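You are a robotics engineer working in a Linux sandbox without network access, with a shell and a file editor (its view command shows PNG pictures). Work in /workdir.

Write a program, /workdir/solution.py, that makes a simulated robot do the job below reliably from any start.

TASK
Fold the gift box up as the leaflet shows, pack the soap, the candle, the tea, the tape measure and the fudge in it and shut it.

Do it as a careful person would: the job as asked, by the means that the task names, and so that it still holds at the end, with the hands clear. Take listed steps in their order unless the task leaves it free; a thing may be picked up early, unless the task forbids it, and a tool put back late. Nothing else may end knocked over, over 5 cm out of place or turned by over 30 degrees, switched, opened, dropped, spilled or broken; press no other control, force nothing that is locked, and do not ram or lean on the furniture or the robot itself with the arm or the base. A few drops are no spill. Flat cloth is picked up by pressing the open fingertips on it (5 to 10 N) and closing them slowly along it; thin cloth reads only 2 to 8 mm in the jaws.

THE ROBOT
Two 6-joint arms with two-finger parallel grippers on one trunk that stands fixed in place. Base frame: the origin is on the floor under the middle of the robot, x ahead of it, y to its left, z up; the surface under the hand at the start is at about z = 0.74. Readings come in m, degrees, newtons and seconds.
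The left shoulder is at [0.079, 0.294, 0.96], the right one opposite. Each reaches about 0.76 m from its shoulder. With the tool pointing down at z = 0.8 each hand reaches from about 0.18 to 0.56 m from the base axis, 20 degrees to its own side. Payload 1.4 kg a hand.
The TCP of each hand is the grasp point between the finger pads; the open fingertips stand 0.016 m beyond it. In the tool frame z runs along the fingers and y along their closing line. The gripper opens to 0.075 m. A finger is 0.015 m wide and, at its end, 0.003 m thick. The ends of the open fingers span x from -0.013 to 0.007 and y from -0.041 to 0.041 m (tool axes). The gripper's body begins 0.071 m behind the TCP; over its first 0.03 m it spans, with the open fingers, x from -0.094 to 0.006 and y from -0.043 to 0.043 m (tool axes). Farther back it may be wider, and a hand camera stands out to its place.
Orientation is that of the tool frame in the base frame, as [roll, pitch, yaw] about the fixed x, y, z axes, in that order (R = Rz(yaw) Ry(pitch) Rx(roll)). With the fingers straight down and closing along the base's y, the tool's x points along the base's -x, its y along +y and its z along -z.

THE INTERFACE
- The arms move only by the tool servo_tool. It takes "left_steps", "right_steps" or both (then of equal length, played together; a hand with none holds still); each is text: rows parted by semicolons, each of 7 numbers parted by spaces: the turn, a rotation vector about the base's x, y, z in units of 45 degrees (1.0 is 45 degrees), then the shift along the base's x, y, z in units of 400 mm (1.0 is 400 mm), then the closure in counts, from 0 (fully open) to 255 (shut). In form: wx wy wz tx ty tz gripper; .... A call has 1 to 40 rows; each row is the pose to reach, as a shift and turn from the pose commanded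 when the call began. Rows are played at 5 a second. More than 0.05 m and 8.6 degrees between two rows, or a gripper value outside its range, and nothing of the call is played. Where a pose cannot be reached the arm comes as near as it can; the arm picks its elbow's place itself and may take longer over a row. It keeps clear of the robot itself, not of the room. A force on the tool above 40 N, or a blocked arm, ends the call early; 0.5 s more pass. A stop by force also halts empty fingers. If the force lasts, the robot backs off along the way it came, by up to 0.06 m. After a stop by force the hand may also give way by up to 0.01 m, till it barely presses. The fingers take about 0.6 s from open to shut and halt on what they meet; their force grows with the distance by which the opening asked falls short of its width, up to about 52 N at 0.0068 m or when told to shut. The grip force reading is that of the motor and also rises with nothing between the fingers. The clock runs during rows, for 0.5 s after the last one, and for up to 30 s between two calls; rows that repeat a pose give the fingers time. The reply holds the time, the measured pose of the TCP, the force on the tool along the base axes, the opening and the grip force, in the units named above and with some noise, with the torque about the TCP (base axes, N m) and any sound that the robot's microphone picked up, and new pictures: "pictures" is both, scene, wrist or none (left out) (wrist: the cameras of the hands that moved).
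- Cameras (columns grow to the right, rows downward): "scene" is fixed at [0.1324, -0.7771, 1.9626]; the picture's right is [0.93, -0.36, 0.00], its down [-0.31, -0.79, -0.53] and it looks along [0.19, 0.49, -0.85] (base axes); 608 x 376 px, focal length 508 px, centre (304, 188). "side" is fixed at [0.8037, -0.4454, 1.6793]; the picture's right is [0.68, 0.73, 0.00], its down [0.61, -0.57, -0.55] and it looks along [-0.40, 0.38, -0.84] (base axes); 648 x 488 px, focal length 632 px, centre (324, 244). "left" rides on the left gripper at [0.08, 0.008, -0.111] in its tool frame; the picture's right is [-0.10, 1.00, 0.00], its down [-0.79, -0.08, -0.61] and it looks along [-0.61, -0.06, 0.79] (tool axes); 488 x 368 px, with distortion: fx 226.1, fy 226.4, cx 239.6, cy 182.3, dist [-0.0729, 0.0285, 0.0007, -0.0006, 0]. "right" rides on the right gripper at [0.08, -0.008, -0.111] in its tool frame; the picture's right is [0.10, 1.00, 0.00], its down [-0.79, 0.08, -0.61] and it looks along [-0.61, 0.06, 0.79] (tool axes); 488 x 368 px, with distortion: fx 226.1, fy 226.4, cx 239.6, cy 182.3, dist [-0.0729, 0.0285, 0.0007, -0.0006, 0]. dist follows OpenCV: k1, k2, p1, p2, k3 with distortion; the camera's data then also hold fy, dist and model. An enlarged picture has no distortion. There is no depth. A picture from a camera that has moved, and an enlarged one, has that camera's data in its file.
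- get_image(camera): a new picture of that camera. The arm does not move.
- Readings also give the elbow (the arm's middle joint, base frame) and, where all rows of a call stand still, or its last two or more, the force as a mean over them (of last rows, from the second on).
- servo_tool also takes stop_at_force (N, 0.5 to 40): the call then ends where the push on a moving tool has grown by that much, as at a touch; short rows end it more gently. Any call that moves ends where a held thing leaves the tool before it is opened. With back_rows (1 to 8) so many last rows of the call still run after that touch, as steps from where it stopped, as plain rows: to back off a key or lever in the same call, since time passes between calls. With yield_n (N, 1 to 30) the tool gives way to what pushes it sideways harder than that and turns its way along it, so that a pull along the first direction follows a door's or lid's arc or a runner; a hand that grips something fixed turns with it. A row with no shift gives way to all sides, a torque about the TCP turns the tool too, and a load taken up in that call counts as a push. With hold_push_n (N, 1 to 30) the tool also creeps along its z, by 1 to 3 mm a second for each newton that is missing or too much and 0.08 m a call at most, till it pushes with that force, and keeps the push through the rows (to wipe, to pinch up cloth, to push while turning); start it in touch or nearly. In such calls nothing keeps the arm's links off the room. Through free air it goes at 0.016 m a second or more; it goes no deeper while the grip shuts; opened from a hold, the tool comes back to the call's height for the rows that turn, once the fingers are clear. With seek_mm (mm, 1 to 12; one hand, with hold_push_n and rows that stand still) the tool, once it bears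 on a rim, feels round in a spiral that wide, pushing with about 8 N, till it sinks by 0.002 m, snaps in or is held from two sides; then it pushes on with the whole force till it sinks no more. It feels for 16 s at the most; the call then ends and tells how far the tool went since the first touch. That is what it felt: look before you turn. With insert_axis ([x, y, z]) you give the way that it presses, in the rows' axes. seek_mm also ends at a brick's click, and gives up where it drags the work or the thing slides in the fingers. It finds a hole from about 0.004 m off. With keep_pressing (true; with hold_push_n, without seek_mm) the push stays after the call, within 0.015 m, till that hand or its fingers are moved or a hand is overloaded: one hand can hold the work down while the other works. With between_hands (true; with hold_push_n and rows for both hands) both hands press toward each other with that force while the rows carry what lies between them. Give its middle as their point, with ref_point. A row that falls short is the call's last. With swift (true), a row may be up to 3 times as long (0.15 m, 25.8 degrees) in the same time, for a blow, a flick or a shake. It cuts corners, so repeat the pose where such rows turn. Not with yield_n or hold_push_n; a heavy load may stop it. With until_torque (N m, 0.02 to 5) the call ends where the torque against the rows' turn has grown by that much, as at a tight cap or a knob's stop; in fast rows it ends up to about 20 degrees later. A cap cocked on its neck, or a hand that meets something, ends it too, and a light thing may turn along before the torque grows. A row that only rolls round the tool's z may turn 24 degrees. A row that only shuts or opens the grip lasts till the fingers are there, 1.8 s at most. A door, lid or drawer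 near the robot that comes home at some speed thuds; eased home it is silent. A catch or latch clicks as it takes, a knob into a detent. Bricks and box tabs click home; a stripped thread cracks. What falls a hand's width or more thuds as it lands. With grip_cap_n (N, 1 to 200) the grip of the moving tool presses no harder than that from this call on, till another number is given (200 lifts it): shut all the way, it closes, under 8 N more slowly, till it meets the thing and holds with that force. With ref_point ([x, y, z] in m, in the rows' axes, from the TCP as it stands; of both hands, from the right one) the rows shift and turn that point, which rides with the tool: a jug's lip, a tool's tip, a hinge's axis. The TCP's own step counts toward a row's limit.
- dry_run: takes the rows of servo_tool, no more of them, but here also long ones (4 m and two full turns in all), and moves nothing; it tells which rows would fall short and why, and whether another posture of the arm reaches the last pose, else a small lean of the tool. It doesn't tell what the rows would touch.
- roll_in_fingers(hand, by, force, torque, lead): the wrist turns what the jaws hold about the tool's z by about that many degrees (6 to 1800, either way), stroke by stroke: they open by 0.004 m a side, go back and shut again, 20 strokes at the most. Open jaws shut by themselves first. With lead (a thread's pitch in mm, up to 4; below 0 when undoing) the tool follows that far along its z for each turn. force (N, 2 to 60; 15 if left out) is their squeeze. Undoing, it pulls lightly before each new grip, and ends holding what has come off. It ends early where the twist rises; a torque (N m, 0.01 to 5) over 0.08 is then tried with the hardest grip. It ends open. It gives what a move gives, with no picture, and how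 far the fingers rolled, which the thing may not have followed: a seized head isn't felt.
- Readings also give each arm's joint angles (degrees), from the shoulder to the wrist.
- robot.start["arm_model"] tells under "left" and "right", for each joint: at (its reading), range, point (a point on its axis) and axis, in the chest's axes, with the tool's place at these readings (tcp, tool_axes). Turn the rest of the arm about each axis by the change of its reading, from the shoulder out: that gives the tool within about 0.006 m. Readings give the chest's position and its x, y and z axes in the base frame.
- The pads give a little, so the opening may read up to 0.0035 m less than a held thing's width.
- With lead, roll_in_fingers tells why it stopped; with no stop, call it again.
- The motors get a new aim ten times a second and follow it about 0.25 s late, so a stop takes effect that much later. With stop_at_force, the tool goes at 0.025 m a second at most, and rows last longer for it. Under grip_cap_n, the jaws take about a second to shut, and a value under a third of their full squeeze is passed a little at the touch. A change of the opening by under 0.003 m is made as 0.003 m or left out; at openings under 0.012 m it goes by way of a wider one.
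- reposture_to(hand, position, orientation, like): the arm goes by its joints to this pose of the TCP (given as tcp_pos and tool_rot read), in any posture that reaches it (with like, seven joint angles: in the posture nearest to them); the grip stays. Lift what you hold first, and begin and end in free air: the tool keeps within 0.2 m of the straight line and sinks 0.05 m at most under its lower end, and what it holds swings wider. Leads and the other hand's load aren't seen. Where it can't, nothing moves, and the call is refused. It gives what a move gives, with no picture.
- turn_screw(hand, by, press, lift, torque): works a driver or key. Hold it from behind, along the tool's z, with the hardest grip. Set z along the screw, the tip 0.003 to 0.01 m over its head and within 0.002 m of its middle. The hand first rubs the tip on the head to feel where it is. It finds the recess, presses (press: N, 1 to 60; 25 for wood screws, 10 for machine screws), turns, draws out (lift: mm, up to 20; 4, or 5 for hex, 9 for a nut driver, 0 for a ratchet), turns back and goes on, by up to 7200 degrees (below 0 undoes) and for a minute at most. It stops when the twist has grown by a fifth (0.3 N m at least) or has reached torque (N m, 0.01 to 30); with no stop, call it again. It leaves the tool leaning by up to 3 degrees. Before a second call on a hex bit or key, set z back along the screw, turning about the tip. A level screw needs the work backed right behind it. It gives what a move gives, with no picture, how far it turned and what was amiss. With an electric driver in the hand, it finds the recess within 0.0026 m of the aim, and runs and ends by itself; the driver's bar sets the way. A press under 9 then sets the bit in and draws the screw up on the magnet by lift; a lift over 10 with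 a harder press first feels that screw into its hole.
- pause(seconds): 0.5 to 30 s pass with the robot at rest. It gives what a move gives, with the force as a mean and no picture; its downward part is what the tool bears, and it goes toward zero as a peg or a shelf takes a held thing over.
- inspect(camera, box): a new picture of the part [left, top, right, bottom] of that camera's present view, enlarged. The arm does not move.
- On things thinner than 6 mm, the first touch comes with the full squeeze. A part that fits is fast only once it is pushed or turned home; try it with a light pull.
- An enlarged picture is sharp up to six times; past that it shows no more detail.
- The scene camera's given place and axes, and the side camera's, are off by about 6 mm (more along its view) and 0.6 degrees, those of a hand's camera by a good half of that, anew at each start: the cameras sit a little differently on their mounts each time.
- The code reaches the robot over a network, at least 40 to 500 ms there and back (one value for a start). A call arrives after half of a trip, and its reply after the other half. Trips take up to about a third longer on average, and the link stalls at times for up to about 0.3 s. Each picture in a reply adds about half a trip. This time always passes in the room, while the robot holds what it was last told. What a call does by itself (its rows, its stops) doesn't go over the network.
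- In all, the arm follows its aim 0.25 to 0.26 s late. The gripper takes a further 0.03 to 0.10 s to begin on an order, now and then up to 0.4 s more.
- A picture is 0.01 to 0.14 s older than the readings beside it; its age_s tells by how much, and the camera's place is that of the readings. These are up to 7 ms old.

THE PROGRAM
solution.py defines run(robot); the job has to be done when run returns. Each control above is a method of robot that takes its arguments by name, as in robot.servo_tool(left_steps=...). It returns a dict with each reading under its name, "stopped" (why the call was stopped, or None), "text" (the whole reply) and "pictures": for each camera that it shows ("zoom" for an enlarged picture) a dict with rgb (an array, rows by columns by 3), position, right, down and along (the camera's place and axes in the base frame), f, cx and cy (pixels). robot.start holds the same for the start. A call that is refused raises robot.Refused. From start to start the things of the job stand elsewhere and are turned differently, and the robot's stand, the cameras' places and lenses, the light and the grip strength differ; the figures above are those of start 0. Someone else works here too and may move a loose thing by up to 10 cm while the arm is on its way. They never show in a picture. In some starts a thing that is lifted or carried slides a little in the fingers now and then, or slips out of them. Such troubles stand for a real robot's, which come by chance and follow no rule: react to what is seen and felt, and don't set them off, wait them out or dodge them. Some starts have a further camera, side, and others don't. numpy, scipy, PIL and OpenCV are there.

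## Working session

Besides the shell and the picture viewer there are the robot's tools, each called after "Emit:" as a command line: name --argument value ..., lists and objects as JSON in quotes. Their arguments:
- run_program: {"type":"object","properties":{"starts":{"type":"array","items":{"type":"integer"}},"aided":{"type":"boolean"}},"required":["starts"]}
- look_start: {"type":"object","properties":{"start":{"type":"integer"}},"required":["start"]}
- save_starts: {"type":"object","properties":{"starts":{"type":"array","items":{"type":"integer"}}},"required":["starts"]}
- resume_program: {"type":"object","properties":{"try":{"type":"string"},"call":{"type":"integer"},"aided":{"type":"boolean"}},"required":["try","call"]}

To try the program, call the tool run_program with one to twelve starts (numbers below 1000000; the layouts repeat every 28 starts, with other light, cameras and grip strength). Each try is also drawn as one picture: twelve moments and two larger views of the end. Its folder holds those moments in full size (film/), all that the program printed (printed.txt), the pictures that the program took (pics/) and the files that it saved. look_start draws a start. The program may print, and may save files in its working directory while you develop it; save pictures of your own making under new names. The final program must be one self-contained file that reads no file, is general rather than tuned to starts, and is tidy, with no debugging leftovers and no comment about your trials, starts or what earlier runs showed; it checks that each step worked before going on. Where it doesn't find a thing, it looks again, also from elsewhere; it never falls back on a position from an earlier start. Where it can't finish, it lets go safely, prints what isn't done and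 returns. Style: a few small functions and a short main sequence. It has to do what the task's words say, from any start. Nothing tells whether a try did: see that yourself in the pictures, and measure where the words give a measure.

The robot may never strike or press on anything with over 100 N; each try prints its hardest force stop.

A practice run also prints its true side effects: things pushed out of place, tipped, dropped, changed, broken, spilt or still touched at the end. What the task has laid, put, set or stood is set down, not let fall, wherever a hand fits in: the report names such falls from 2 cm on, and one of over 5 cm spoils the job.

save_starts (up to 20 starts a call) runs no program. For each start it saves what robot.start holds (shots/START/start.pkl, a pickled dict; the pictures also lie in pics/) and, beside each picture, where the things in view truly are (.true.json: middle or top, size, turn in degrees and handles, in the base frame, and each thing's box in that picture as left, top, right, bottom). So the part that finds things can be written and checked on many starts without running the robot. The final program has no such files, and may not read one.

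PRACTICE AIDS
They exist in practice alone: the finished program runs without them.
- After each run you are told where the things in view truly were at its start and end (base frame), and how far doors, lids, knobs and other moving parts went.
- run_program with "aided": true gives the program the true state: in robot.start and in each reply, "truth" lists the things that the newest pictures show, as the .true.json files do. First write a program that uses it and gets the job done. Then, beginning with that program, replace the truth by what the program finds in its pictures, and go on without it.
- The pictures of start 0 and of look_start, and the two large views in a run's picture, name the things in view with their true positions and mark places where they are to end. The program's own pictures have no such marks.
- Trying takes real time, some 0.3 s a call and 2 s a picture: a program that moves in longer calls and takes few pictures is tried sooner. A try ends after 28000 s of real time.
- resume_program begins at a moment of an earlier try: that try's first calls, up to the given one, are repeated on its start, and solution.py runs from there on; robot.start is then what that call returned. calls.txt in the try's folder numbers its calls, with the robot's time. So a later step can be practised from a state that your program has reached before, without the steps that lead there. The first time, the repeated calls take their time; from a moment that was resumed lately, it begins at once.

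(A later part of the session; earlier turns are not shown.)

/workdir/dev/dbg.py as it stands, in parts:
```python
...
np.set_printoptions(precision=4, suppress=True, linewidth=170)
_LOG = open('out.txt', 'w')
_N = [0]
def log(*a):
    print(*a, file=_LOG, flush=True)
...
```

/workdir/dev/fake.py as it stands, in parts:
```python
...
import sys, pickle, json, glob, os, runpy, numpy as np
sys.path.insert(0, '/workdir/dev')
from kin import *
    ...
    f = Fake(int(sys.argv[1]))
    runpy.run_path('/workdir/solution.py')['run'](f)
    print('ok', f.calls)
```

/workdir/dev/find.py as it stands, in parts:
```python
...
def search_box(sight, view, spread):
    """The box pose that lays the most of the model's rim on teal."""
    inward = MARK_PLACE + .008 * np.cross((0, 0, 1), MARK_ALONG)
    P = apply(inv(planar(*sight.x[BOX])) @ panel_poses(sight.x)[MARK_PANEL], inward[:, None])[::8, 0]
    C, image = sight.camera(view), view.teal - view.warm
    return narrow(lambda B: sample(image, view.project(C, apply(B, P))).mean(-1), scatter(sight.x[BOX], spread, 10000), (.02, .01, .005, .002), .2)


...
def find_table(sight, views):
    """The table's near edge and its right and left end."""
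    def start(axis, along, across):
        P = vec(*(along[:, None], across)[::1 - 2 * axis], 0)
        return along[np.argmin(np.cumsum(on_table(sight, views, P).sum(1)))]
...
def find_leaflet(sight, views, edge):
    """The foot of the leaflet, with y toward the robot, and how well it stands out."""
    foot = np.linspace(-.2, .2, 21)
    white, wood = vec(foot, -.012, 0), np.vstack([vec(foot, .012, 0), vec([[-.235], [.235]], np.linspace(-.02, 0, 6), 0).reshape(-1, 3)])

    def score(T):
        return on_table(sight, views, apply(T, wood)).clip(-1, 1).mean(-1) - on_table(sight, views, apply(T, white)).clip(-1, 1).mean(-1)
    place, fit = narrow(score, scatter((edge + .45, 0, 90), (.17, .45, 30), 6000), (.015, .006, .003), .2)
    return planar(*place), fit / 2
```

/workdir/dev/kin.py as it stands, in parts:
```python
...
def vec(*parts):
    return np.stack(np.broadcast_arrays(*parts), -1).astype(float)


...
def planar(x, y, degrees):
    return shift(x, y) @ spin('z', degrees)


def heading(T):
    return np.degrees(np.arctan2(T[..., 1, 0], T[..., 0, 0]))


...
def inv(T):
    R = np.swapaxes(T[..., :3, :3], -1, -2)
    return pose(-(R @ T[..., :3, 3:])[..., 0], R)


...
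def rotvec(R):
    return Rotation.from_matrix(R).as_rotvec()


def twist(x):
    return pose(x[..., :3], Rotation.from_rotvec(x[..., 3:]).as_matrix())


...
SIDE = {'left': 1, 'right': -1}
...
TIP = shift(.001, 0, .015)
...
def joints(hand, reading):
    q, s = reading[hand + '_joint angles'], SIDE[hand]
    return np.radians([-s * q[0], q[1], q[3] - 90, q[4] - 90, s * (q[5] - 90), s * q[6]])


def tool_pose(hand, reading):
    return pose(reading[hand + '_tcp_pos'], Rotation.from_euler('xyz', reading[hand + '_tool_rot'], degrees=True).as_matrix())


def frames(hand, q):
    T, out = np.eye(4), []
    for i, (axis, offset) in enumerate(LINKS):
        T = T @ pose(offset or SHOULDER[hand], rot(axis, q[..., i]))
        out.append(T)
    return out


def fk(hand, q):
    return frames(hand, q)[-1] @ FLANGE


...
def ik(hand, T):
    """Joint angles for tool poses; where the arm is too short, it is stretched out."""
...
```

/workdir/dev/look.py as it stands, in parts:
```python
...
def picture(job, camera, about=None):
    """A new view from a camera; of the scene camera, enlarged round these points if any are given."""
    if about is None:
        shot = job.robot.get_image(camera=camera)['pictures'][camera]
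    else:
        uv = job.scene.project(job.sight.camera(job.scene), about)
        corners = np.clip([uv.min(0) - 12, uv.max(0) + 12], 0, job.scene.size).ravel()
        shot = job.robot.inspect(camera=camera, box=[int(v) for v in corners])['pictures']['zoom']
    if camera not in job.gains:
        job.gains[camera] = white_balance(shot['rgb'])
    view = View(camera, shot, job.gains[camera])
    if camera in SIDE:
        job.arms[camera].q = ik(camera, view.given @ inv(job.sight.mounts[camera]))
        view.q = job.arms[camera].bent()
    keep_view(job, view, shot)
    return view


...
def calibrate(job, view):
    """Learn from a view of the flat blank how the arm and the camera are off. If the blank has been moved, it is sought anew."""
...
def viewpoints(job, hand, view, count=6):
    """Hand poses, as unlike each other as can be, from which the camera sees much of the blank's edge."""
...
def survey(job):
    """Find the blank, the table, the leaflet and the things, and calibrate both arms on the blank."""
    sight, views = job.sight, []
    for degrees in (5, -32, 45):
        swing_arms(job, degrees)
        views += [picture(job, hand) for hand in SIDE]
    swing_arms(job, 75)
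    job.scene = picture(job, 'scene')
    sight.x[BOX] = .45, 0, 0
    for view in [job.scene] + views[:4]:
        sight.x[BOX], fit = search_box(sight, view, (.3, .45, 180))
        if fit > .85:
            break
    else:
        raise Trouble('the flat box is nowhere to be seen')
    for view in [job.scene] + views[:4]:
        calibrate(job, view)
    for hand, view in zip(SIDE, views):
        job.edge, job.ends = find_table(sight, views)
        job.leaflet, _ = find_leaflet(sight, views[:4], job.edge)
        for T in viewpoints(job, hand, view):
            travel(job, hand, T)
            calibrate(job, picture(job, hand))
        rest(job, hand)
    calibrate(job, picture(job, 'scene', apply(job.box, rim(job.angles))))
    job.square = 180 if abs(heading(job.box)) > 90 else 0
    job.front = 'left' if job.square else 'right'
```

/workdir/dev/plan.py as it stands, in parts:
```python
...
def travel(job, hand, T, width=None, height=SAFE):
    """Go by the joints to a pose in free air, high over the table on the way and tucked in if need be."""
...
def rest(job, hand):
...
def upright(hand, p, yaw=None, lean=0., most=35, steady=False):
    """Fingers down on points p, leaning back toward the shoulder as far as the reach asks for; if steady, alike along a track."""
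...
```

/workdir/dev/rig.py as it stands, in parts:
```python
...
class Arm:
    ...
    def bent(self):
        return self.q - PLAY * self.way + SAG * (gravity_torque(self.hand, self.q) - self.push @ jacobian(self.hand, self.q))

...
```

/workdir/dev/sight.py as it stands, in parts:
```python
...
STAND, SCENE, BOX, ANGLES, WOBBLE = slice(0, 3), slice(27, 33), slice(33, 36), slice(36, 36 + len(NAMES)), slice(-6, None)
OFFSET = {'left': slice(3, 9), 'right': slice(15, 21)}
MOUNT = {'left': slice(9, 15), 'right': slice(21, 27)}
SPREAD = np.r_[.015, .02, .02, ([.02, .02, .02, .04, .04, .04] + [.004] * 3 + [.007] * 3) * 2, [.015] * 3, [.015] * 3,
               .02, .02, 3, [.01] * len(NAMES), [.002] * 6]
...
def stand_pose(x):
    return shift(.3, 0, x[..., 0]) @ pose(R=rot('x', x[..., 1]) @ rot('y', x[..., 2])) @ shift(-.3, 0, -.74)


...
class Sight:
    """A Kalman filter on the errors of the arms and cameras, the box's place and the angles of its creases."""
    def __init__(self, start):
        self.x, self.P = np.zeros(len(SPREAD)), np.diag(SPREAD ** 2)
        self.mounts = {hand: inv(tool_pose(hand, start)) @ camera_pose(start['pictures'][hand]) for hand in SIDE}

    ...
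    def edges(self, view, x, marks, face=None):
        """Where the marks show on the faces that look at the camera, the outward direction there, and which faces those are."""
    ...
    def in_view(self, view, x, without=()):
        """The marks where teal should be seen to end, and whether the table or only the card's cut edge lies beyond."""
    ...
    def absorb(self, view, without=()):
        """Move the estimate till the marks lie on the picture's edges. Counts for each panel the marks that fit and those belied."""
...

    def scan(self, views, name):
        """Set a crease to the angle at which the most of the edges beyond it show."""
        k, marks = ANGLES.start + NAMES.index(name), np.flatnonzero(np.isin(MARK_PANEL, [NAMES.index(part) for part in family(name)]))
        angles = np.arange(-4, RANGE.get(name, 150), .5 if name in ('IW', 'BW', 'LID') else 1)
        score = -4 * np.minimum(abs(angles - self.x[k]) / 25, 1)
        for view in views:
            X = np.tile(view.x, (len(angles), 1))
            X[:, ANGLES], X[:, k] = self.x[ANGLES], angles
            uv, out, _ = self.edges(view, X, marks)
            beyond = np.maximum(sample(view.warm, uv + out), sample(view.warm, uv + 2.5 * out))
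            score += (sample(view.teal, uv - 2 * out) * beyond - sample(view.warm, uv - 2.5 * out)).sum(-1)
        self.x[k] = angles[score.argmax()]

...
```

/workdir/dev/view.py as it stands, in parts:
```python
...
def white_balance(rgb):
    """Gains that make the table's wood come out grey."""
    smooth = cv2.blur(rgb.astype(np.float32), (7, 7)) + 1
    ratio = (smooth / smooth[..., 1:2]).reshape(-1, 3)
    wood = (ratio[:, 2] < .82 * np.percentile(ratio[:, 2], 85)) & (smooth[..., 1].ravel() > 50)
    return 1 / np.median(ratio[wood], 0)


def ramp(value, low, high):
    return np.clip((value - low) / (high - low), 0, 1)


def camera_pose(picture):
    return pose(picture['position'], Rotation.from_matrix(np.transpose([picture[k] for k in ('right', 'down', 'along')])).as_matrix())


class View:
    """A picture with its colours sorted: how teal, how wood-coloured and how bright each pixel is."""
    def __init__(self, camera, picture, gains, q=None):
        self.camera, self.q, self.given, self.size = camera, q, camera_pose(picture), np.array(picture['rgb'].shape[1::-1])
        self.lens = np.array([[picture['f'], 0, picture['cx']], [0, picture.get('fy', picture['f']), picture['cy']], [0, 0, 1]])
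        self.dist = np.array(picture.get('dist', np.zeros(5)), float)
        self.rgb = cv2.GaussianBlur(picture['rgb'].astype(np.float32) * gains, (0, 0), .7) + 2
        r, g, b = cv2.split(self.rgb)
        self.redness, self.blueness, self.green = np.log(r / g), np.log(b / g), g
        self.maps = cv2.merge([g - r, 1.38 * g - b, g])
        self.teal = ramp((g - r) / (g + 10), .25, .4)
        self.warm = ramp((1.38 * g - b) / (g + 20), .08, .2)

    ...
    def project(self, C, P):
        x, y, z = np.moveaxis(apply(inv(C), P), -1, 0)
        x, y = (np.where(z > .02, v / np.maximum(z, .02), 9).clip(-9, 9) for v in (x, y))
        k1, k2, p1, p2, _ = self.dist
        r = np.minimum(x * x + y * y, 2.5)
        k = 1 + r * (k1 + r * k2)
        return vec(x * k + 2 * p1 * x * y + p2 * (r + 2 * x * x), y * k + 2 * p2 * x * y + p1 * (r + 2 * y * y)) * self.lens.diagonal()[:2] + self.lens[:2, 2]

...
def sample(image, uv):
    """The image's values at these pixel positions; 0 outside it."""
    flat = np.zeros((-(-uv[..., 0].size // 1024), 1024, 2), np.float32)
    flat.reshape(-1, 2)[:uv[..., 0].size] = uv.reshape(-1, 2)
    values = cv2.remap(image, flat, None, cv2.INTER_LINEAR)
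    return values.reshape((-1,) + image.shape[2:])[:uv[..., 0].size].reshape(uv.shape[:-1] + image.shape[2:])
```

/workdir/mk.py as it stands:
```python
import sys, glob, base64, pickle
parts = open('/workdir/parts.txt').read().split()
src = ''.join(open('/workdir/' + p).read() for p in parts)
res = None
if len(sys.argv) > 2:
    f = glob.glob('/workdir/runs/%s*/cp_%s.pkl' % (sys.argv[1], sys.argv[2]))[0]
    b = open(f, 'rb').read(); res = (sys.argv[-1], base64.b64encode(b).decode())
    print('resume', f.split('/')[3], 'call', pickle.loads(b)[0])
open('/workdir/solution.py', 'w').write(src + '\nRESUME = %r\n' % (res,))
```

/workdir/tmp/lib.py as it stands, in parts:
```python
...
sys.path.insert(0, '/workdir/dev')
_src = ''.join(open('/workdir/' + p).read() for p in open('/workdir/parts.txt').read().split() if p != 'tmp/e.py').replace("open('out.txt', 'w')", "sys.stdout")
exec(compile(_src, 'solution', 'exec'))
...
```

```bash
cd /workdir; for s in 8 5 12; do echo == $s; cut -c1-150 runs/066_start$s/out.txt; done
cat > tmp/vl.py <<'E'
import sys, pickle, time, glob
_src = ''.join(open('/workdir/' + p).read() for p in open('/workdir/parts.txt').read().split() if p != 'tmp/e.py').replace("open('out.txt', 'w')", "sys.stdout")
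exec(compile(_src, 'solution', 'exec'))
def load(run):
    out=[]
    with open(glob.glob('/workdir/runs/%s*/views.pkl'%run)[0],'rb') as f:
        while True:
            try: d=pickle.load(f)
            except EOFError: return out
            out.append(d)
def mkview(d): return View(d['camera'],dict(d['shot'],rgb=cv2.imdecode(d['png'],1)),d['gains'],d['q'])
def mksight(d):
    S=Sight.__new__(Sight); S.x,S.P,S.mounts=d['x'].copy(),d['P'].copy(),d['mounts']; return S
def draw(sight, view, x=None, k=2, size=(780,588)):
    x=view.x if x is None else x
    im=cv2.resize(np.clip(255*(view.rgb*(1.2,1,.73)/220).clip(0,1)**.8,0,255).astype(np.uint8),None,fx=k,fy=k,interpolation=cv2.INTER_CUBIC)
    m,_=sight.in_view(view,x); uv=sight.edges(view,x,m)[0]
    fits,bad=getattr(view,'fits',()),getattr(view,'belied',())
    for i,p in zip(m,uv): cv2.circle(im,tuple(int(round(v)) for v in ((p+.5)*k-.5)*8),12,(0,255,0) if i in fits else (255,0,0) if i in bad else (255,255,0),-1,cv2.LINE_AA,3)
    return cv2.resize(im,size,interpolation=cv2.INTER_AREA)
def sheet(ims,n=2,name='m'):
    ims=ims+[0*ims[0]]*(-len(ims)%n); cv2.imwrite('/workdir/tmp/%s.png'%name,np.vstack([np.hstack(ims[i:i+n]) for i in range(0,len(ims),n)])[...,::-1])
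E
cat > tmp/t.py <<'E'
exec(open('tmp/vl.py').read())
for run in ('066_start8','066_start2'):
    D=load(run); S=mksight(D[-1]); views=[mkview(d) for d in D]
    S.x[BOX]=.45,0,0; S.x[BOX],_=search_box(S,views[6],(.3,.45,180))
    for v in [views[6]]+views[:4]: print(S.absorb(v).sum(1))
    e,ends=find_table(S,views[:6]); L,f=find_leaflet(S,views[:4],e); print(e,ends,L[:2,3],heading(L),f)
E
python3 tmp/t.py
```

```text
== 8
  cal scene 302 0 [   0.4204   -0.0215 -172.5441] wob [ 0.  -0.1  0.1  0.1  0.   0. ]
  cal left 152 0 [   0.4236   -0.0122 -172.7041] wob [-0.1 -0.   0.   0.1 -0.  -0. ]
  cal right 231 1 [   0.4247   -0.0081 -172.8973] wob [-0.1  0.1  0.   0.   0.   0.1]
  cal left 281 1 [   0.4173   -0.0044 -172.9224] wob [ 0.6 -0.2 -0.2 -0.2  0.5  0.3]
  cal right 271 0 [   0.4111   -0.006  -173.5873] wob [ 0.   0.6  0.8  0.7 -0.9  0.6]
== 5
  cal scene 299 0 [  0.514   -0.0928 -16.6712] wob [-0.  -0.   0.2 -0.  -0.   0. ]
  cal left 212 2 [  0.5202  -0.0994 -16.8699] wob [ 0.  -0.1 -0.1 -0.1 -0.  -0. ]
  cal right 273 1 [  0.5205  -0.0965 -16.83  ] wob [-0.1 -0.  -0.   0.  -0.  -0. ]
  cal left 277 3 [  0.5215  -0.1018 -16.8362] wob [-0.3  0.4  0.5  0.4 -0.2 -0.2]
  cal right 282 0 [  0.5204  -0.1018 -17.072 ] wob [ 0.2 -0.3  0.   0.4 -0.1  0.2]
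  cal left 154 1 [  0.52    -0.1005 -16.9804] wob [ 0.1  0.4  0.3  0.2 -0.   0.3]
  cal left 147 2 [  0.5201  -0.1005 -17.0321] wob [-0.3  0.1 -0.  -0.1  0.4 -0.5]
  cal left 130 3 [  0.5202  -0.1005 -17.0657] wob [-0.2  0.6  0.2  0.1  0.2  0.3]
  cal left 283 3 [  0.5204  -0.1001 -17.0219] wob [-0.8 -0.1  0.2  0.4 -0.3 -0.9]
  cal left 232 5 [  0.5204  -0.1002 -16.9998] wob [-0.7 -0.4 -0.1  0.1 -0.5 -0.6]
  cal left 213 12 [  0.5206  -0.1004 -17.033 ] wob [-0.4 -0.3 -0.5 -0.3 -0.2  0.1]
  cal right 104 0 [  0.5198  -0.1012 -17.128 ] wob [ 0.4  0.4  0.  -0.2 -0.2  0. ]
  cal right 107 0 [  0.5202  -0.1011 -17.0882] wob [-0.3  0.4  0.3  0.1 -0.4  0.2]
  cal right 104 0 [  0.5204  -0.1008 -17.0685] wob [-0.2  0.3  0.1 -0.  -0.6  0.2]
  cal right 238 22 [  0.5201  -0.1013 -17.0913] wob [0.5 0.8 0.9 0.6 0.3 0.8]
  cal right 255 2 [  0.52    -0.1015 -17.0914] wob [-0.   1.   0.8  0.3 -0.3  0.2]
  cal right 84 0 [  0.5198  -0.1018 -17.1127] wob [ 0.1  0.3  0.4  0.3  0.2 -0.3]
  cal scene 321 2 [  0.5198  -0.1018 -17.1083] wob [-0.1  1.1 -0.4  0.   0.   0.1]
time 63.3 edge 0.30200000000000016 [np.float64(-0.7479999999999999), np.float64(0.6359999999999998)]
CHECKPOINT survey 38
hover tape measure 41
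hover candle 44
hover fudge 47
hover tea 49
hover soap 51
CHECKPOINT hover 51
touch left r 0.52 tip z 7.9 [-0.9  0.  13.6]
touch left r 0.52 tip z 7.3 [-2.  -0.3 14.5]
CHECKPOINT touch 67
== 12
  cal scene 301 0 [   0.3749    0.1628 -183.9756] wob [0.1 0.  0.3 0.  0.  0. ]
  cal left 143 0 [   0.3752    0.1676 -184.0906] wob [-0. -0. -0. -0. -0.  0.]
  cal right 100 0 [   0.3725    0.1705 -184.1991] wob [-0.1 -0.1 -0.1 -0.1 -0.  -0. ]
  cal left 228 0 [   0.3741    0.1703 -184.441 ] wob [ 0.3  0.3  0.1 -0.2  0.1  0.3]
  cal right 259 0 [   0.3784    0.1763 -183.8084] wob [1.4 0.2 0.6 0.8 0.9 0.6]
  cal left 120 3 [   0.3755    0.1768 -183.4529] wob [-0.4 -0.1 -0.1  0.1 -0.6 -0.1]
  cal left 87 1 [   0.3758    0.1766 -183.467 ] wob [-0.   0.1 -0.1 -0.3  0.4 -0.1]
  cal left 89 1 [   0.3757    0.1767 -183.4576] wob [-0.1  0.2  0.1 -0.1 -0.1  0.2]
  cal left 96 0 [   0.3757    0.1767 -183.4641] wob [ 0.1  0.  -0.3 -0.4  0.2  0.2]
  cal left 71 0 [   0.3759    0.1761 -183.4627] wob [-0.  -0.4 -0.6 -0.4 -0.7  0.4]
  cal left 69 2 [   0.3759    0.1764 -183.4643] wob [-0.3  0.2  0.5  0.4 -0.  -0.2]
  cal right 96 0 [   0.3761    0.1768 -183.4303] wob [-0.4  0.3  0.4  0.2 -0.4 -0.3]
  cal right 114 0 [   0.3761    0.1768 -183.4312] wob [ 0.   0.5  0.6  0.4  0.1 -0.4]
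  cal right 108 0 [   0.3762    0.1769 -183.3957] wob [-0.4 -0.4 -0.6 -0.3  0.4 -0.6]
  cal right 107 4 [   0.3763    0.1767 -183.3647] wob [ 0.1 -0.1 -0.3 -0.2  0.3 -0.4]
  cal right 244 9 [   0.3765    0.1775 -183.2766] wob [-0.7  0.   0.  -0.2 -0.4  0. ]
  cal right 249 15 [   0.3765    0.1777 -183.2631] wob [-0.3  0.4  0.4 -0.1 -0.5  0.7]
  cal scene 313 1 [   0.3766    0.1776 -183.2776] wob [-0.6 -0.9 -0.4 -0.1  0.   0.2]
time 55.8 edge 0.2080000000000001 [np.float64(-0.5759999999999997), np.float64(0.7959999999999999)]
CHECKPOINT survey 38
hover tape measure 41
hover candle 44
hover fudge 47
hover tea 50
hover soap 53
CHECKPOINT hover 53
CHECKPOINT touch 54
[302   0]
[152   0]
[231   1]
[281   1]
[271   0]
0.24200000000000013 [np.float64(-0.7399999999999999), np.float64(0.6359999999999998)] [ 0.6708 -0.0789] 74.27114488228824 1.0
[258   0]
[227   2]
[198   0]
[257   1]
[244   1]
0.3480000000000002 [np.float64(-0.6359999999999998), np.float64(0.7479999999999999)] [0.8031 0.1676] 73.40565329862149 1.0
```

```bash
cd /workdir; python3 - <<'E'
s=open('/workdir/dev/find.py').read()
s=s.replace("with y toward the robot","with y away from the robot").replace("vec(foot, -.012, 0), np.vstack([vec(foot, .012, 0), vec([[-.235], [.235]], np.linspace(-.02, 0, 6), 0)","vec(foot, .012, 0), np.vstack([vec(foot, -.012, 0), vec([[-.235], [.235]], np.linspace(0, .02, 6), 0)").replace("(edge + .45, 0, 90)","(edge + .45, 0, -90)")
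open('/workdir/dev/find.py','w').write(s)
E
cat > tmp/t.py <<'E'
exec(open('tmp/vl.py').read())
def tip_sigma(S,hand):
    B=planar(*S.x[BOX]); T=upright(hand,np.array([.42,.0,.003])); q=ik(hand,inv(stand_pose(S.x))@T@inv(TIP))-S.x[OFFSET[hand]]
    f=lambda x:(inv(planar(*x[BOX]))@stand_pose(x)@fk(hand,q+x[OFFSET[hand]])@TIP)[:3,3]
    J=np.array([(f(S.x+1e-6*e)-f(S.x))/1e-6 for e in np.eye(len(S.x))]).T
    return np.sqrt(np.diag(J@S.P@J.T))*1000
for run in ('066_start5','066_start12'):
    D=load(run); S=mksight(D[-1])
    for h in SIDE: print(run,h,tip_sigma(S,h),'mount',S.x[MOUNT[h]]*1000,'sd',np.sqrt(S.P.diagonal()[MOUNT[h]])*1000, 'off',np.degrees(S.x[OFFSET[h]]))
    print(S.x[STAND]); print(S.mounts['left'])
    print('read-vs-ik',np.degrees(np.array([d['rawq'][d['camera']]-d['read'][d['camera']] for d in D if d['camera'] in SIDE])).std(0),np.degrees(np.array([d['rawq'][d['camera']]-d['read'][d['camera']] for d in D if d['camera'] in SIDE])).mean(0))
D=load('066_start5'); ims=[]
for d in D[-2:]+D[12:14]:
    S=mksight(d); v=mkview(d); print(S.absorb(v).sum(1), S.x[WOBBLE]*1000); ims.append(draw(S,v))
sheet(ims)
E
python3 tmp/t.py
```

```text
066_start5 left [1.2477 1.4898 1.968 ] mount [ 2.0141 -3.3368  1.3455 -3.1751  0.307  -0.88  ] sd [1.1792 1.3285 1.5839 2.5592 4.5712 5.6026] off [-0.2357 -0.1859 -0.3488 -1.3345 -0.1841  0.1853]
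066_start5 right [1.5468 1.4656 2.0683] mount [ 0.7922 -0.2983 -4.4006 -0.4983  4.8885  4.0611] sd [1.342  1.6062 1.6635 2.7681 4.9166 5.8374] off [ 0.0042  0.1479 -0.8158  0.2962 -1.8425 -0.8156]
[ 0.0025 -0.002  -0.0133]
[[-0.0981 -0.788  -0.6078  0.08  ]
 [ 0.9952 -0.0777 -0.0599  0.0075]
 [-0.0001 -0.6108  0.7918 -0.1106]
 [ 0.      0.      0.      1.    ]]
read-vs-ik [0.1142 0.3399 0.6447 0.4168 0.1109 0.4009] [-0.028  -0.0735  0.225  -0.0616 -0.0005  0.1255]
066_start12 left [2.288  1.8474 2.8809] mount [-0.2947  1.3137  3.7184 -1.9363 -2.0995 -1.5872] sd [1.9324 2.0865 2.2166 4.8388 6.0726 6.5437] off [ 1.268   0.4845 -0.6543  0.3939 -0.0522  0.1503]
066_start12 right [1.2813 1.516  2.1366] mount [ 1.2489  0.4526 -1.3859 -6.999   0.8558  0.6449] sd [1.2296 1.4633 1.6259 2.9496 4.6579 5.6542] off [ 1.1737 -0.2558 -0.1367 -2.4508 -0.4799 -0.8203]
[ 0.003   0.0042 -0.0137]
[[-0.0988 -0.7876 -0.6082  0.0804]
 [ 0.9951 -0.0783 -0.0604  0.0073]
 [-0.     -0.6112  0.7915 -0.1108]
 [ 0.      0.      0.      1.    ]]
read-vs-ik [0.0864 0.2694 0.5396 0.2951 0.1162 0.2916] [-0.0016  0.0069 -0.0003 -0.0219 -0.0206  0.0586]
[80  5] [-0.5934  1.6011  1.0388  0.3749 -0.1108  0.1725]
[83  5] [-0.6451  1.3415  0.9713  0.397  -0.0653  0.2264]
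[213  12] [-0.3877 -0.3319 -0.4928 -0.3259 -0.2479  0.057 ]
[104   0] [ 0.4415  0.3922  0.0252 -0.1965 -0.2121  0.0382]
```

View /workdir/tmp/m.png

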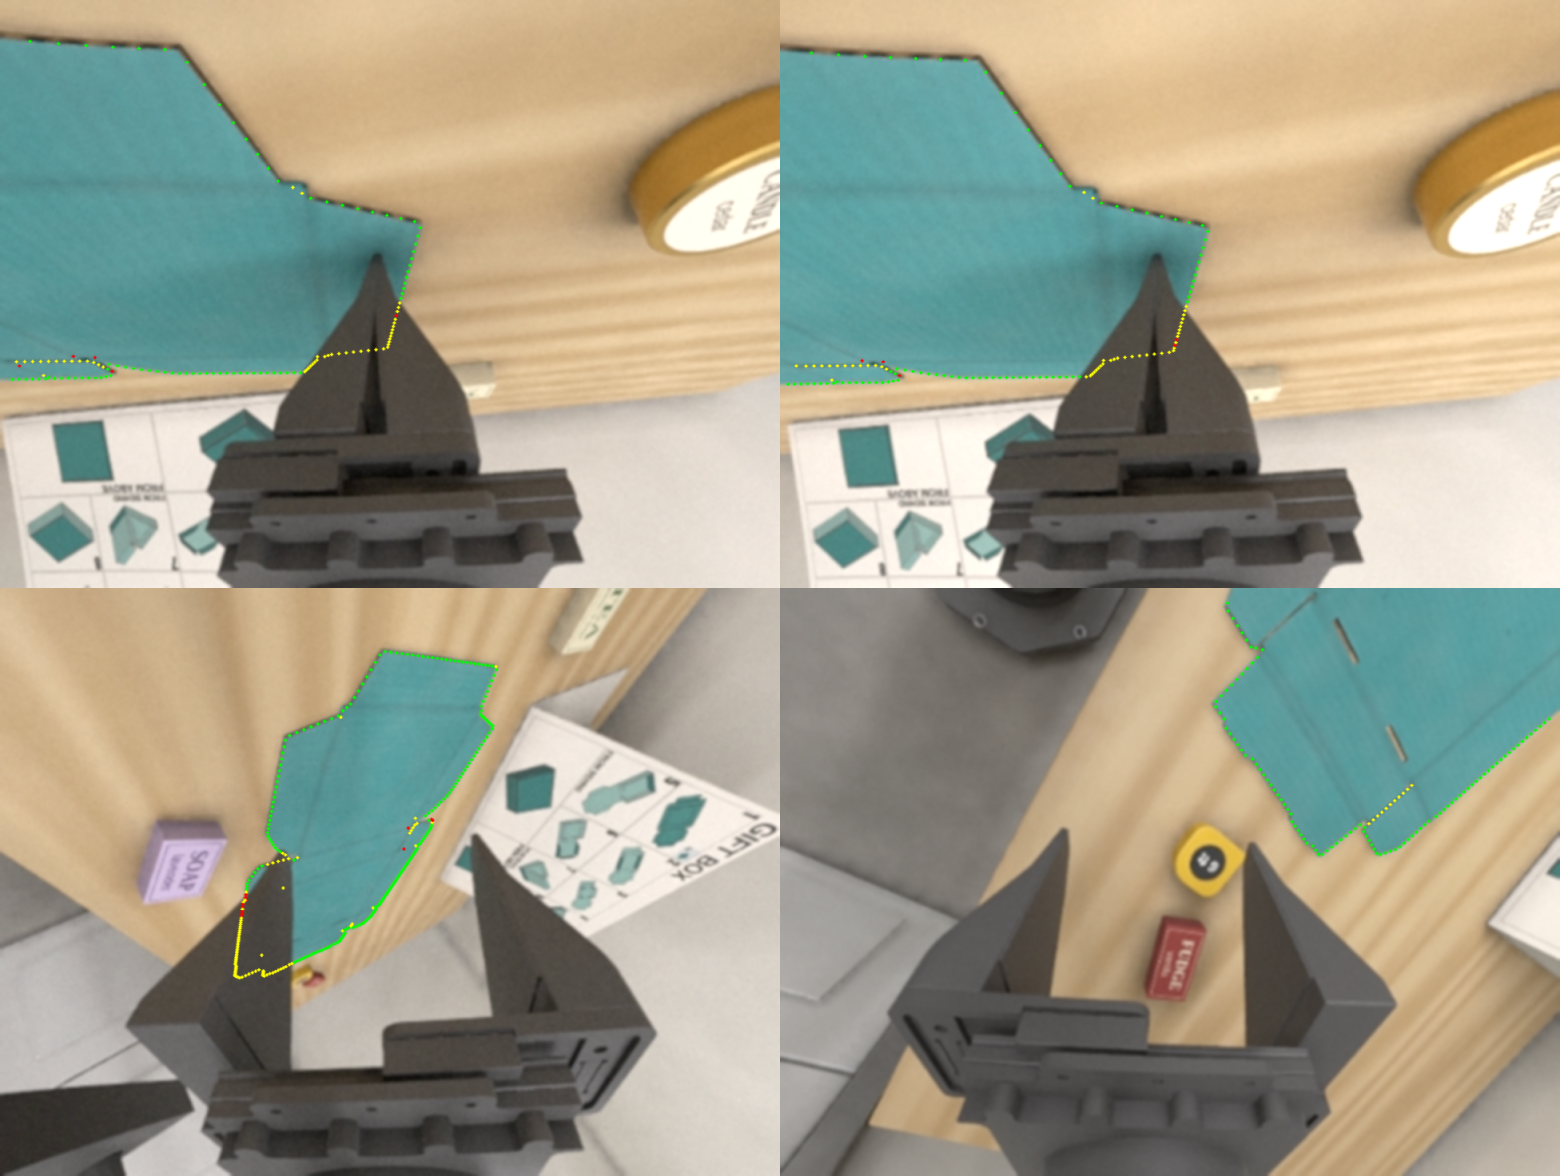

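```bash
cd /workdir; cat > tmp/t.py <<'E'
exec(open('tmp/vl.py').read())
D=load('066_start5')
for d in D:
    if d['camera'] in SIDE: print(d['n'],d['camera'],d['shot']['age_s'],np.degrees(d['rawq'][d['camera']]-d['read'][d['camera']]).round(2))
def tips(views,guess):
    im=np.max([v.green for v in views],0); out=[]
    for u,v in guess:
        X,Y=np.meshgrid(u+np.arange(-18,18,.2),v+np.arange(-18,22,.2)); p=sample(im,vec(X,Y))
        level=(np.percentile(p[-25:],8)+np.median(p[:30]))/2
        n,lab=cv2.connectedComponents(np.uint8(p<level)); dark=lab==lab[-1,p[-1].argmin()]
        top=dark.any(1).argmax(); out.append((X[0][dark[top+10]].mean(),Y[top,0]))
    return np.array(out)
E_=[];ims=[]
for s in range(28,36):
    st,V=pickle.load(open(f'runs/065_start{s}/survey.pkl','rb')); S=Sight(st)
    for h in SIDE:
        vs=[View(h,V[k][0]['pictures'][h],white_balance(V[1][0]['pictures'][h]['rgb'])) for k in range(3)]
        g=vs[0].project(S.mounts[h],[(.005,-.039,.016),(.005,.039,.016)]); t=tips(vs,g); E_.append((t-g).ravel()); print(s,h,g.ravel().round(1),E_[-1].round(1), vs[0].lens[0], S.mounts[h][:3,3])
        for (u,v),(a,b) in zip(g,t):
            X,Y=np.meshgrid(u+np.arange(-18,18,.2),v+np.arange(-18,22,.2)); im=np.uint8(sample(np.max([v.rgb for v in vs],0),vec(X,Y)).clip(0,255)).copy()
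            cv2.circle(im,(int((a-u+18)*5),int((b-v+18)*5)),2,(255,0,0),-1); ims.append(im)
print(np.mean(E_,0),np.std(E_,0)); sheet(ims,8)
E
python3 tmp/t.py
```

```text
2 left 0.028 [-0.3  -0.13  0.09  0.37  0.1   1.35]
3 right 0.019 [-0.12 -0.17  0.07  0.47 -0.16  0.86]
5 left 0.036 [-0.18 -0.04 -0.06  0.07 -0.06 -0.01]
6 right 0.027 [ 0.25 -0.09  0.19 -0.1  -0.03 -0.  ]
8 left 0.036 [ 0.09 -0.18  0.19  0.    0.1   0.03]
9 right 0.027 [-0.11 -0.08  0.15  0.01 -0.16 -0.08]
13 left 0.028 [-0.15 -0.22  0.11 -0.39  0.08  0.58]
15 left 0.034 [-0.01  0.    0.13 -0.15  0.1  -0.16]
17 left 0.042 [-0.05 -0.02  0.11  0.38  0.1   0.13]
19 left 0.023 [-0.01  0.03  0.14  0.18  0.04 -0.25]
21 left 0.044 [-0.03 -0.15  0.45 -0.37 -0.04 -0.07]
23 left 0.025 [-0.09  0.03 -0.   -0.17 -0.13 -0.33]
26 right 0.025 [ 0.04  0.02 -0.18 -0.09 -0.07 -0.27]
28 right 0.046 [ 0.08  0.07 -0.06  0.02 -0.19  0.05]
30 right 0.025 [ 0.08 -0.03 -0.08  0.2  -0.11  0.18]
32 right 0.046 [ 0.01  0.4   0.08 -0.13  0.06  0.4 ]
34 right 0.017 [-0.08 -0.08  0.13 -0.15  0.06  0.41]
36 right 0.033 [ 0.07  0.34  0.04  0.02 -0.13 -0.22]
41 right 0.015 [-0.15  0.05 -0.    0.1   0.21  0.41]
44 left 0.03 [-0.16 -0.01 -0.01  0.21  0.2   0.51]
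47 right 0.019 [ 0.13  0.15 -0.52  0.4  -0.12 -0.46]
49 right 0.029 [-0.02 -1.59  2.8  -1.65  0.08  0.27]
51 right 0.046 [ 0.03 -0.09  1.76 -0.72  0.01 -0.27]
58 left 0.02 [-0.03 -0.02  0.04 -0.01  0.04  0.06]
65 left 0.032 [ 0.02 -0.05  0.08 -0.06  0.02  0.  ]
28 left [179.5 159.1 298.7 148.9] [-3.2 -3.6  2.9 -4.4] [226.1   0.  239.6] [ 0.0798  0.0082 -0.1108]
28 right [179.5 150.1 298.6 160.2] [0.5 2.8 1.9 3.8] [226.1   0.  239.6] [ 0.0805 -0.0077 -0.1105]
29 left [181.3 161.  300.2 151.3] [-3.2 -0.2  1.  -0.6] [226.1   0.  239.6] [ 0.0808  0.0073 -0.1107]
29 right [179.8 151.  298.7 161.1] [  1.3   1.6 -12.9 -12.4] [226.1   0.  239.6] [ 0.0806 -0.008  -0.1106]
30 left [180.5 161.4 299.3 151.4] [ 8.7 -2.4 12.1 -3.2] [226.1   0.  239.6] [ 0.0811  0.0079 -0.1104]
30 right [180.1 150.7 298.9 160.8] [ 5.2 -6.2 11.2 -4.4] [226.1   0.  239.6] [ 0.0807 -0.008  -0.1107]
31 left [181.8 160.1 301.  150.3] [-7.  -4.4  3.  -5.4] [226.1   0.  239.6] [ 0.0805  0.0069 -0.1105]
31 right [180.2 149.7 299.5 159.9] [-0.  -3.8  4.6 -2.4] [226.1   0.  239.6] [ 0.0801 -0.0079 -0.1104]
32 left [180.2 160.7 299.2 150.7] [-6.2  3.8 -4.9  3.2] [226.1   0.  239.6] [ 0.0808  0.0078 -0.1105]
32 right [179.7 150.2 298.8 160.3] [-2.1 -4.8  8.2 -3.6] [226.1   0.  239.6] [ 0.0805 -0.0077 -0.1106]
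33 left [181.3 159.6 300.5 149.7] [-1.3 -2.2  1.7 -3.6] [226.1   0.  239.6] [ 0.0801  0.0072 -0.1108]
33 right [179.8 150.1 299.  160.5] [-6.5 -0.4 -3.9 -0.8] [226.1   0.  239.6] [ 0.0802 -0.0077 -0.1105]
34 left [179.7 159.2 298.8 148.9] [ 3.4 -6.6  4.  -6.2] [226.1   0.  239.6] [ 0.0798  0.0081 -0.111 ]
34 right [179.3 150.2 298.7 160.2] [-0.  -5.8  1.8 -5.6] [226.1   0.  239.6] [ 0.0802 -0.0076 -0.1103]
35 left [181.3 160.1 300.3 150.2] [ 5.2 -3.8  6.8 -3.2] [226.1   0.  239.6] [ 0.0805  0.0071 -0.1107]
35 right [179.7 149.7 299.  159.9] [10.1  3.2  5.1  2.4] [226.1   0.  239.6] [ 0.0799 -0.0079 -0.1106]
[ 0.3062 -2.05    2.6625 -2.9   ] [5.0003 3.3403 5.9627 3.8769]
```

View /workdir/tmp/m.png

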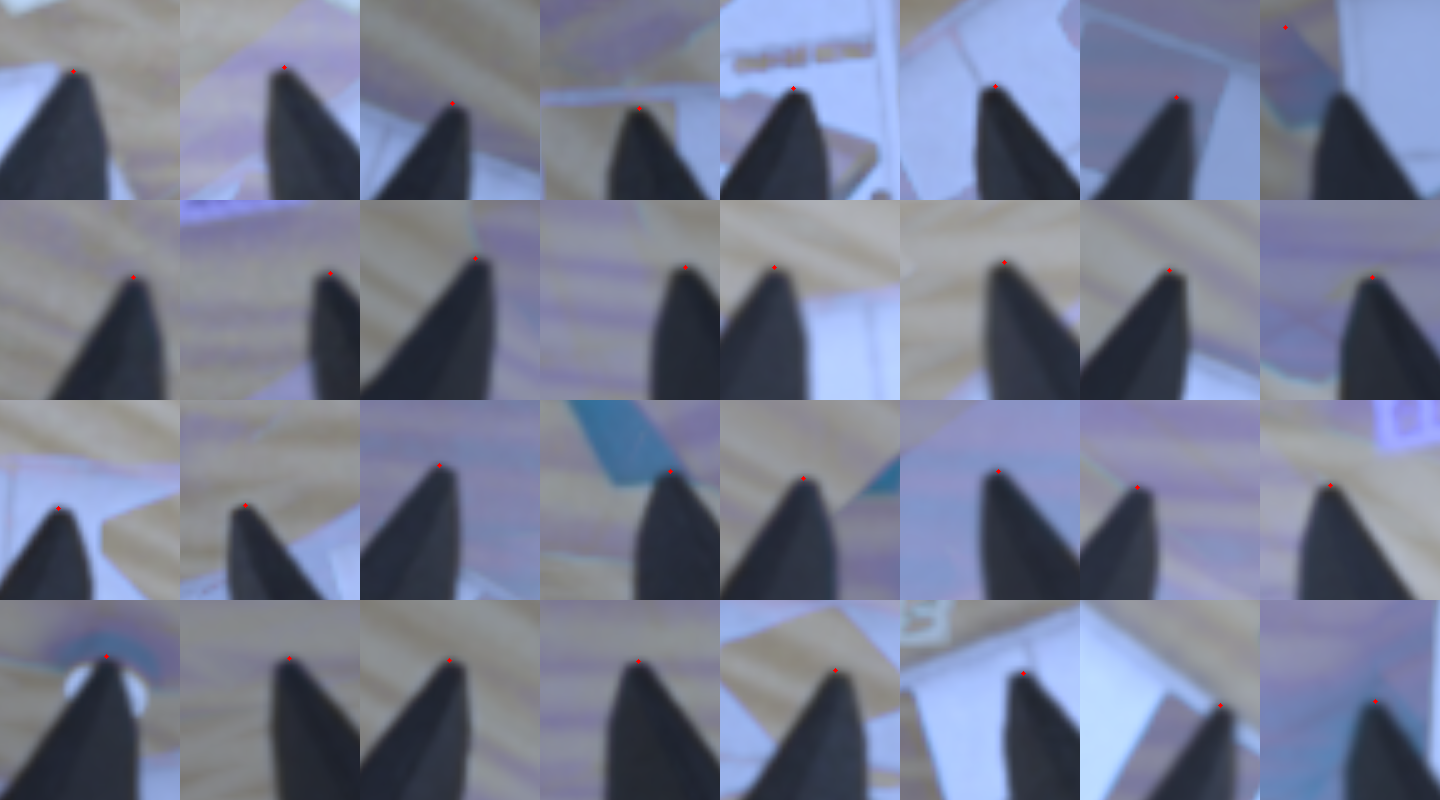

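```bash
cd /workdir; python3 - <<'E'
s=open('/workdir/dev/sight.py').read()
s=s.replace("inv(tool_pose(hand, start))","inv(fk(hand, joints(hand, start)))").replace("[.004] * 3 + [.007] * 3","[.003, .003, .006] + [.007] * 3")
s=s.replace("""    def scan(self""","""    def absorb_tips(self, views):
        \"\"\"Learn how a hand's camera sits from where it shows the open fingertips.\"\"\"
        def shown(x):
            return views[0].project(self.mounts[views[0].camera] @ twist(x[..., MOUNT[views[0].camera]]), [(.0065, y, .016) for y in (-.0395, .0395)])
        image, uv = np.median([view.green for view in views], 0), shown(self.x)
        miss = ([tip_near(image, p) for p in uv] - uv).ravel()
        H = (shown(self.x + 1e-6 * np.eye(len(self.x))) - uv).reshape(-1, 4).T / 1e-6
        trust = np.linalg.inv(H @ self.P @ H.T + .16 * np.eye(4))
        log('  tips', miss, miss @ trust @ miss)
        if miss @ trust @ miss < 40:
            gain = self.P @ H.T @ trust
            self.x, self.P = self.x + gain @ miss, self.P - gain @ H @ self.P

    def scan(self""")
s+='''

def tip_near(image, uv):
    """The top of the dark wedge near a pixel."""
    X, Y = np.meshgrid(uv[0] + np.arange(-14, 14, .2), uv[1] + np.arange(-12, 20, .2))
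    patch = sample(image, vec(X, Y))
    parts = cv2.connectedComponents(np.uint8(patch < (np.percentile(patch[-25:], 8) + np.median(patch[:50])) / 2))[1]
    finger = parts == parts[-1, patch[-1].argmin()]
    top = finger.any(1).argmax()
    return X[top:top + 10][finger[top:top + 10]].mean(), Y[top, 0]
'''
open('/workdir/dev/sight.py','w').write(s)
s=open('/workdir/dev/kin.py').read()
a=s.index("def tool_pose"); b=s.index("def frames(hand")
open('/workdir/dev/kin.py','w').write(s[:a]+s[b:])
s=open('/workdir/dev/look.py').read()
s=s.replace("""        job.arms[camera].q = ik(camera, view.given @ inv(job.sight.mounts[camera]))
        view.q = job.arms[camera].bent()
""","""        view.q = ik(camera, view.given @ inv(job.sight.mounts[camera])) + job.arms[camera].bent() - job.arms[camera].q
""")
s=s.replace("""        for T in viewpoints(job, hand, view):
            travel(job, hand, T)
            calibrate(job, picture(job, hand))
        rest(job, hand)
""","""        own = [view for view in views if view.camera == hand]
        for T in viewpoints(job, hand, view):
            travel(job, hand, T)
            own.append(picture(job, hand))
            calibrate(job, own[-1])
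        sight.absorb_tips(own)
        rest(job, hand)
""")
open('/workdir/dev/look.py','w').write(s)
s=open('/workdir/dev/view.py').read()
s=s.replace("self.warm = ramp((1.38 * g - b) / (g + 20), .08, .2)","self.warm = ramp((1.38 * g - b) / (g + 60), .08, .16)")
open('/workdir/dev/view.py','w').write(s)
E
cat > tmp/t.py <<'E'
exec(open('tmp/vl.py').read())
M=[]
for n in range(28):
    st=pickle.load(open('shots/%d/start.pkl'%n,'rb')); m=Sight(st).mounts['left']; M.append(np.r_[m[:3,3]*1000,np.degrees(rotvec(m[:3,:3]))])
print(np.mean(M,0),np.std(M,0))
for run in ('066_start5','066_start12'):
    D=load(run); S=mksight(D[19])
    for h in SIDE:
        S.absorb_tips([mkview(d) for d in D[:19] if d['camera']==h]); print(S.x[MOUNT[h]]*1000,np.sqrt(S.P.diagonal()[MOUNT[h]])*1000)
    if run[-1]=='5':
        for d in D[-2:]: print((stand_pose(S.x)@fk('left',d['q']+S.x[OFFSET['left']])@TIP)[:3,3],(stand_pose(d['x'])@fk('left',d['q']+d['x'][OFFSET['left']])@TIP)[:3,3])
E
python3 tmp/t.py; python3 mk.py
```

```text
[  80.2926    7.7476 -110.644   -28.4426  -31.3627   91.8086] [0.5381 0.6225 0.1952 0.0823 0.0726 0.0661]
  tips [ 0.3074  1.4    -1.3464  1.4   ] 3.840316556078392
[ 2.5421 -4.172  -0.0622 -4.2546 -0.9153 -0.1251] [0.5619 0.4088 0.5965 2.4665 3.5736 3.3577]
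  tips [-1.3874  0.2    -1.2558 -0.2   ] 0.9632775318842106
[ 2.0329 -0.1199 -4.3394  0.0481  3.002   6.168 ] [0.6791 0.4445 0.6273 2.6102 4.1452 3.5449]
[0.5809 0.2365 0.0076] [0.5808 0.2369 0.0078]
[0.5777 0.234  0.0071] [0.5776 0.2344 0.0074]
  tips [-2.1745  2.     -2.1477  2.2   ] 1.442413572490447
[ 1.142  -0.078   3.7688 -2.5621 -2.1662 -2.3263] [0.926  0.6953 0.6361 4.7164 5.8885 3.7228]
  tips [-0.52    3.     -0.4317  3.6   ] 6.349423772915352
[ 1.1653 -1.8508 -0.8487 -9.1752  3.5078 -2.057 ] [0.5769 0.4573 0.5909 2.6772 3.5604 3.4148]
```

```bash
cd /workdir; cat > tmp/t.py <<'E'
exec(open('tmp/vl.py').read())
for s in range(28,33):
    st,V=pickle.load(open(f'runs/065_start{s}/survey.pkl','rb'))
    print(s,*[(inv(fk('left',joints('left',r)))@camera_pose(r['pictures']['left']))[:3,3]*1000 for r in [st]+[v[0] for v in V]], st['chest position'])
D=load('066_start5'); S0=mksight(D[19]); S0.absorb_tips([mkview(d) for d in D[:19] if d['camera']=='left'])
SPREAD[WOBBLE]=.02
for d in D[-2:]:
    S=mksight(d); S.x=S0.x.copy(); S.P=S0.P*1e-4; v=mkview(d); print(S.absorb(v).sum(1),S.x[WOBBLE]*1000,(stand_pose(S.x)@fk('left',d['q']+S.x[OFFSET['left']]+S.x[WOBBLE])@TIP)[:3,3])
E
python3 tmp/t.py
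```

```text
28 [  79.8103    8.0484 -110.4448] [  80.0371    8.4583 -110.8955] [  79.7158    8.2861 -110.2817] [  79.9072    7.6721 -110.2933] [  80.1706    7.5597 -110.7604] [0.0001, -0.0001, 0.9601]
29 [  80.8509    7.1787 -110.5162] [  80.5054    7.0974 -110.835 ] [  81.1131    7.4434 -110.9931] [  81.0189    7.9429 -110.6805] [  80.993     8.146  -111.0278] [-0.0002, 0.0001, 0.9602]
30 [  81.168     7.6046 -110.5343] [  80.4983    7.4789 -110.6426] [  81.2406    7.568  -111.0951] [  81.0931    8.1333 -110.6662] [  80.6714    8.5208 -110.8125] [0.0001, 0.0001, 0.96]
31 [  80.5766    7.0303 -110.6778] [  79.8077    6.828  -110.6894] [  80.6934    7.2606 -110.4294] [  81.3146    7.5312 -110.6794] [  81.213     8.0459 -110.8475] [0.0, 0.0001, 0.9602]
32 [  80.8712    7.986  -110.3869] [  81.1837    7.688  -111.0337] [  80.9893    8.0913 -110.6221] [  80.665     8.1961 -110.7946] [  80.4594    8.7325 -110.6732] [-0.0, -0.0, 0.9599]
  tips [ 0.3074  1.4    -1.3464  1.4   ] 3.840316556078392
[81  4] [-1.5678  5.3425 -0.3704 -2.5958  1.7756  4.0507] [0.5805 0.2358 0.0052]
[82  3] [-2.0214  3.9819  0.8037 -2.97    2.8409  4.8723] [0.5773 0.2333 0.0051]
```

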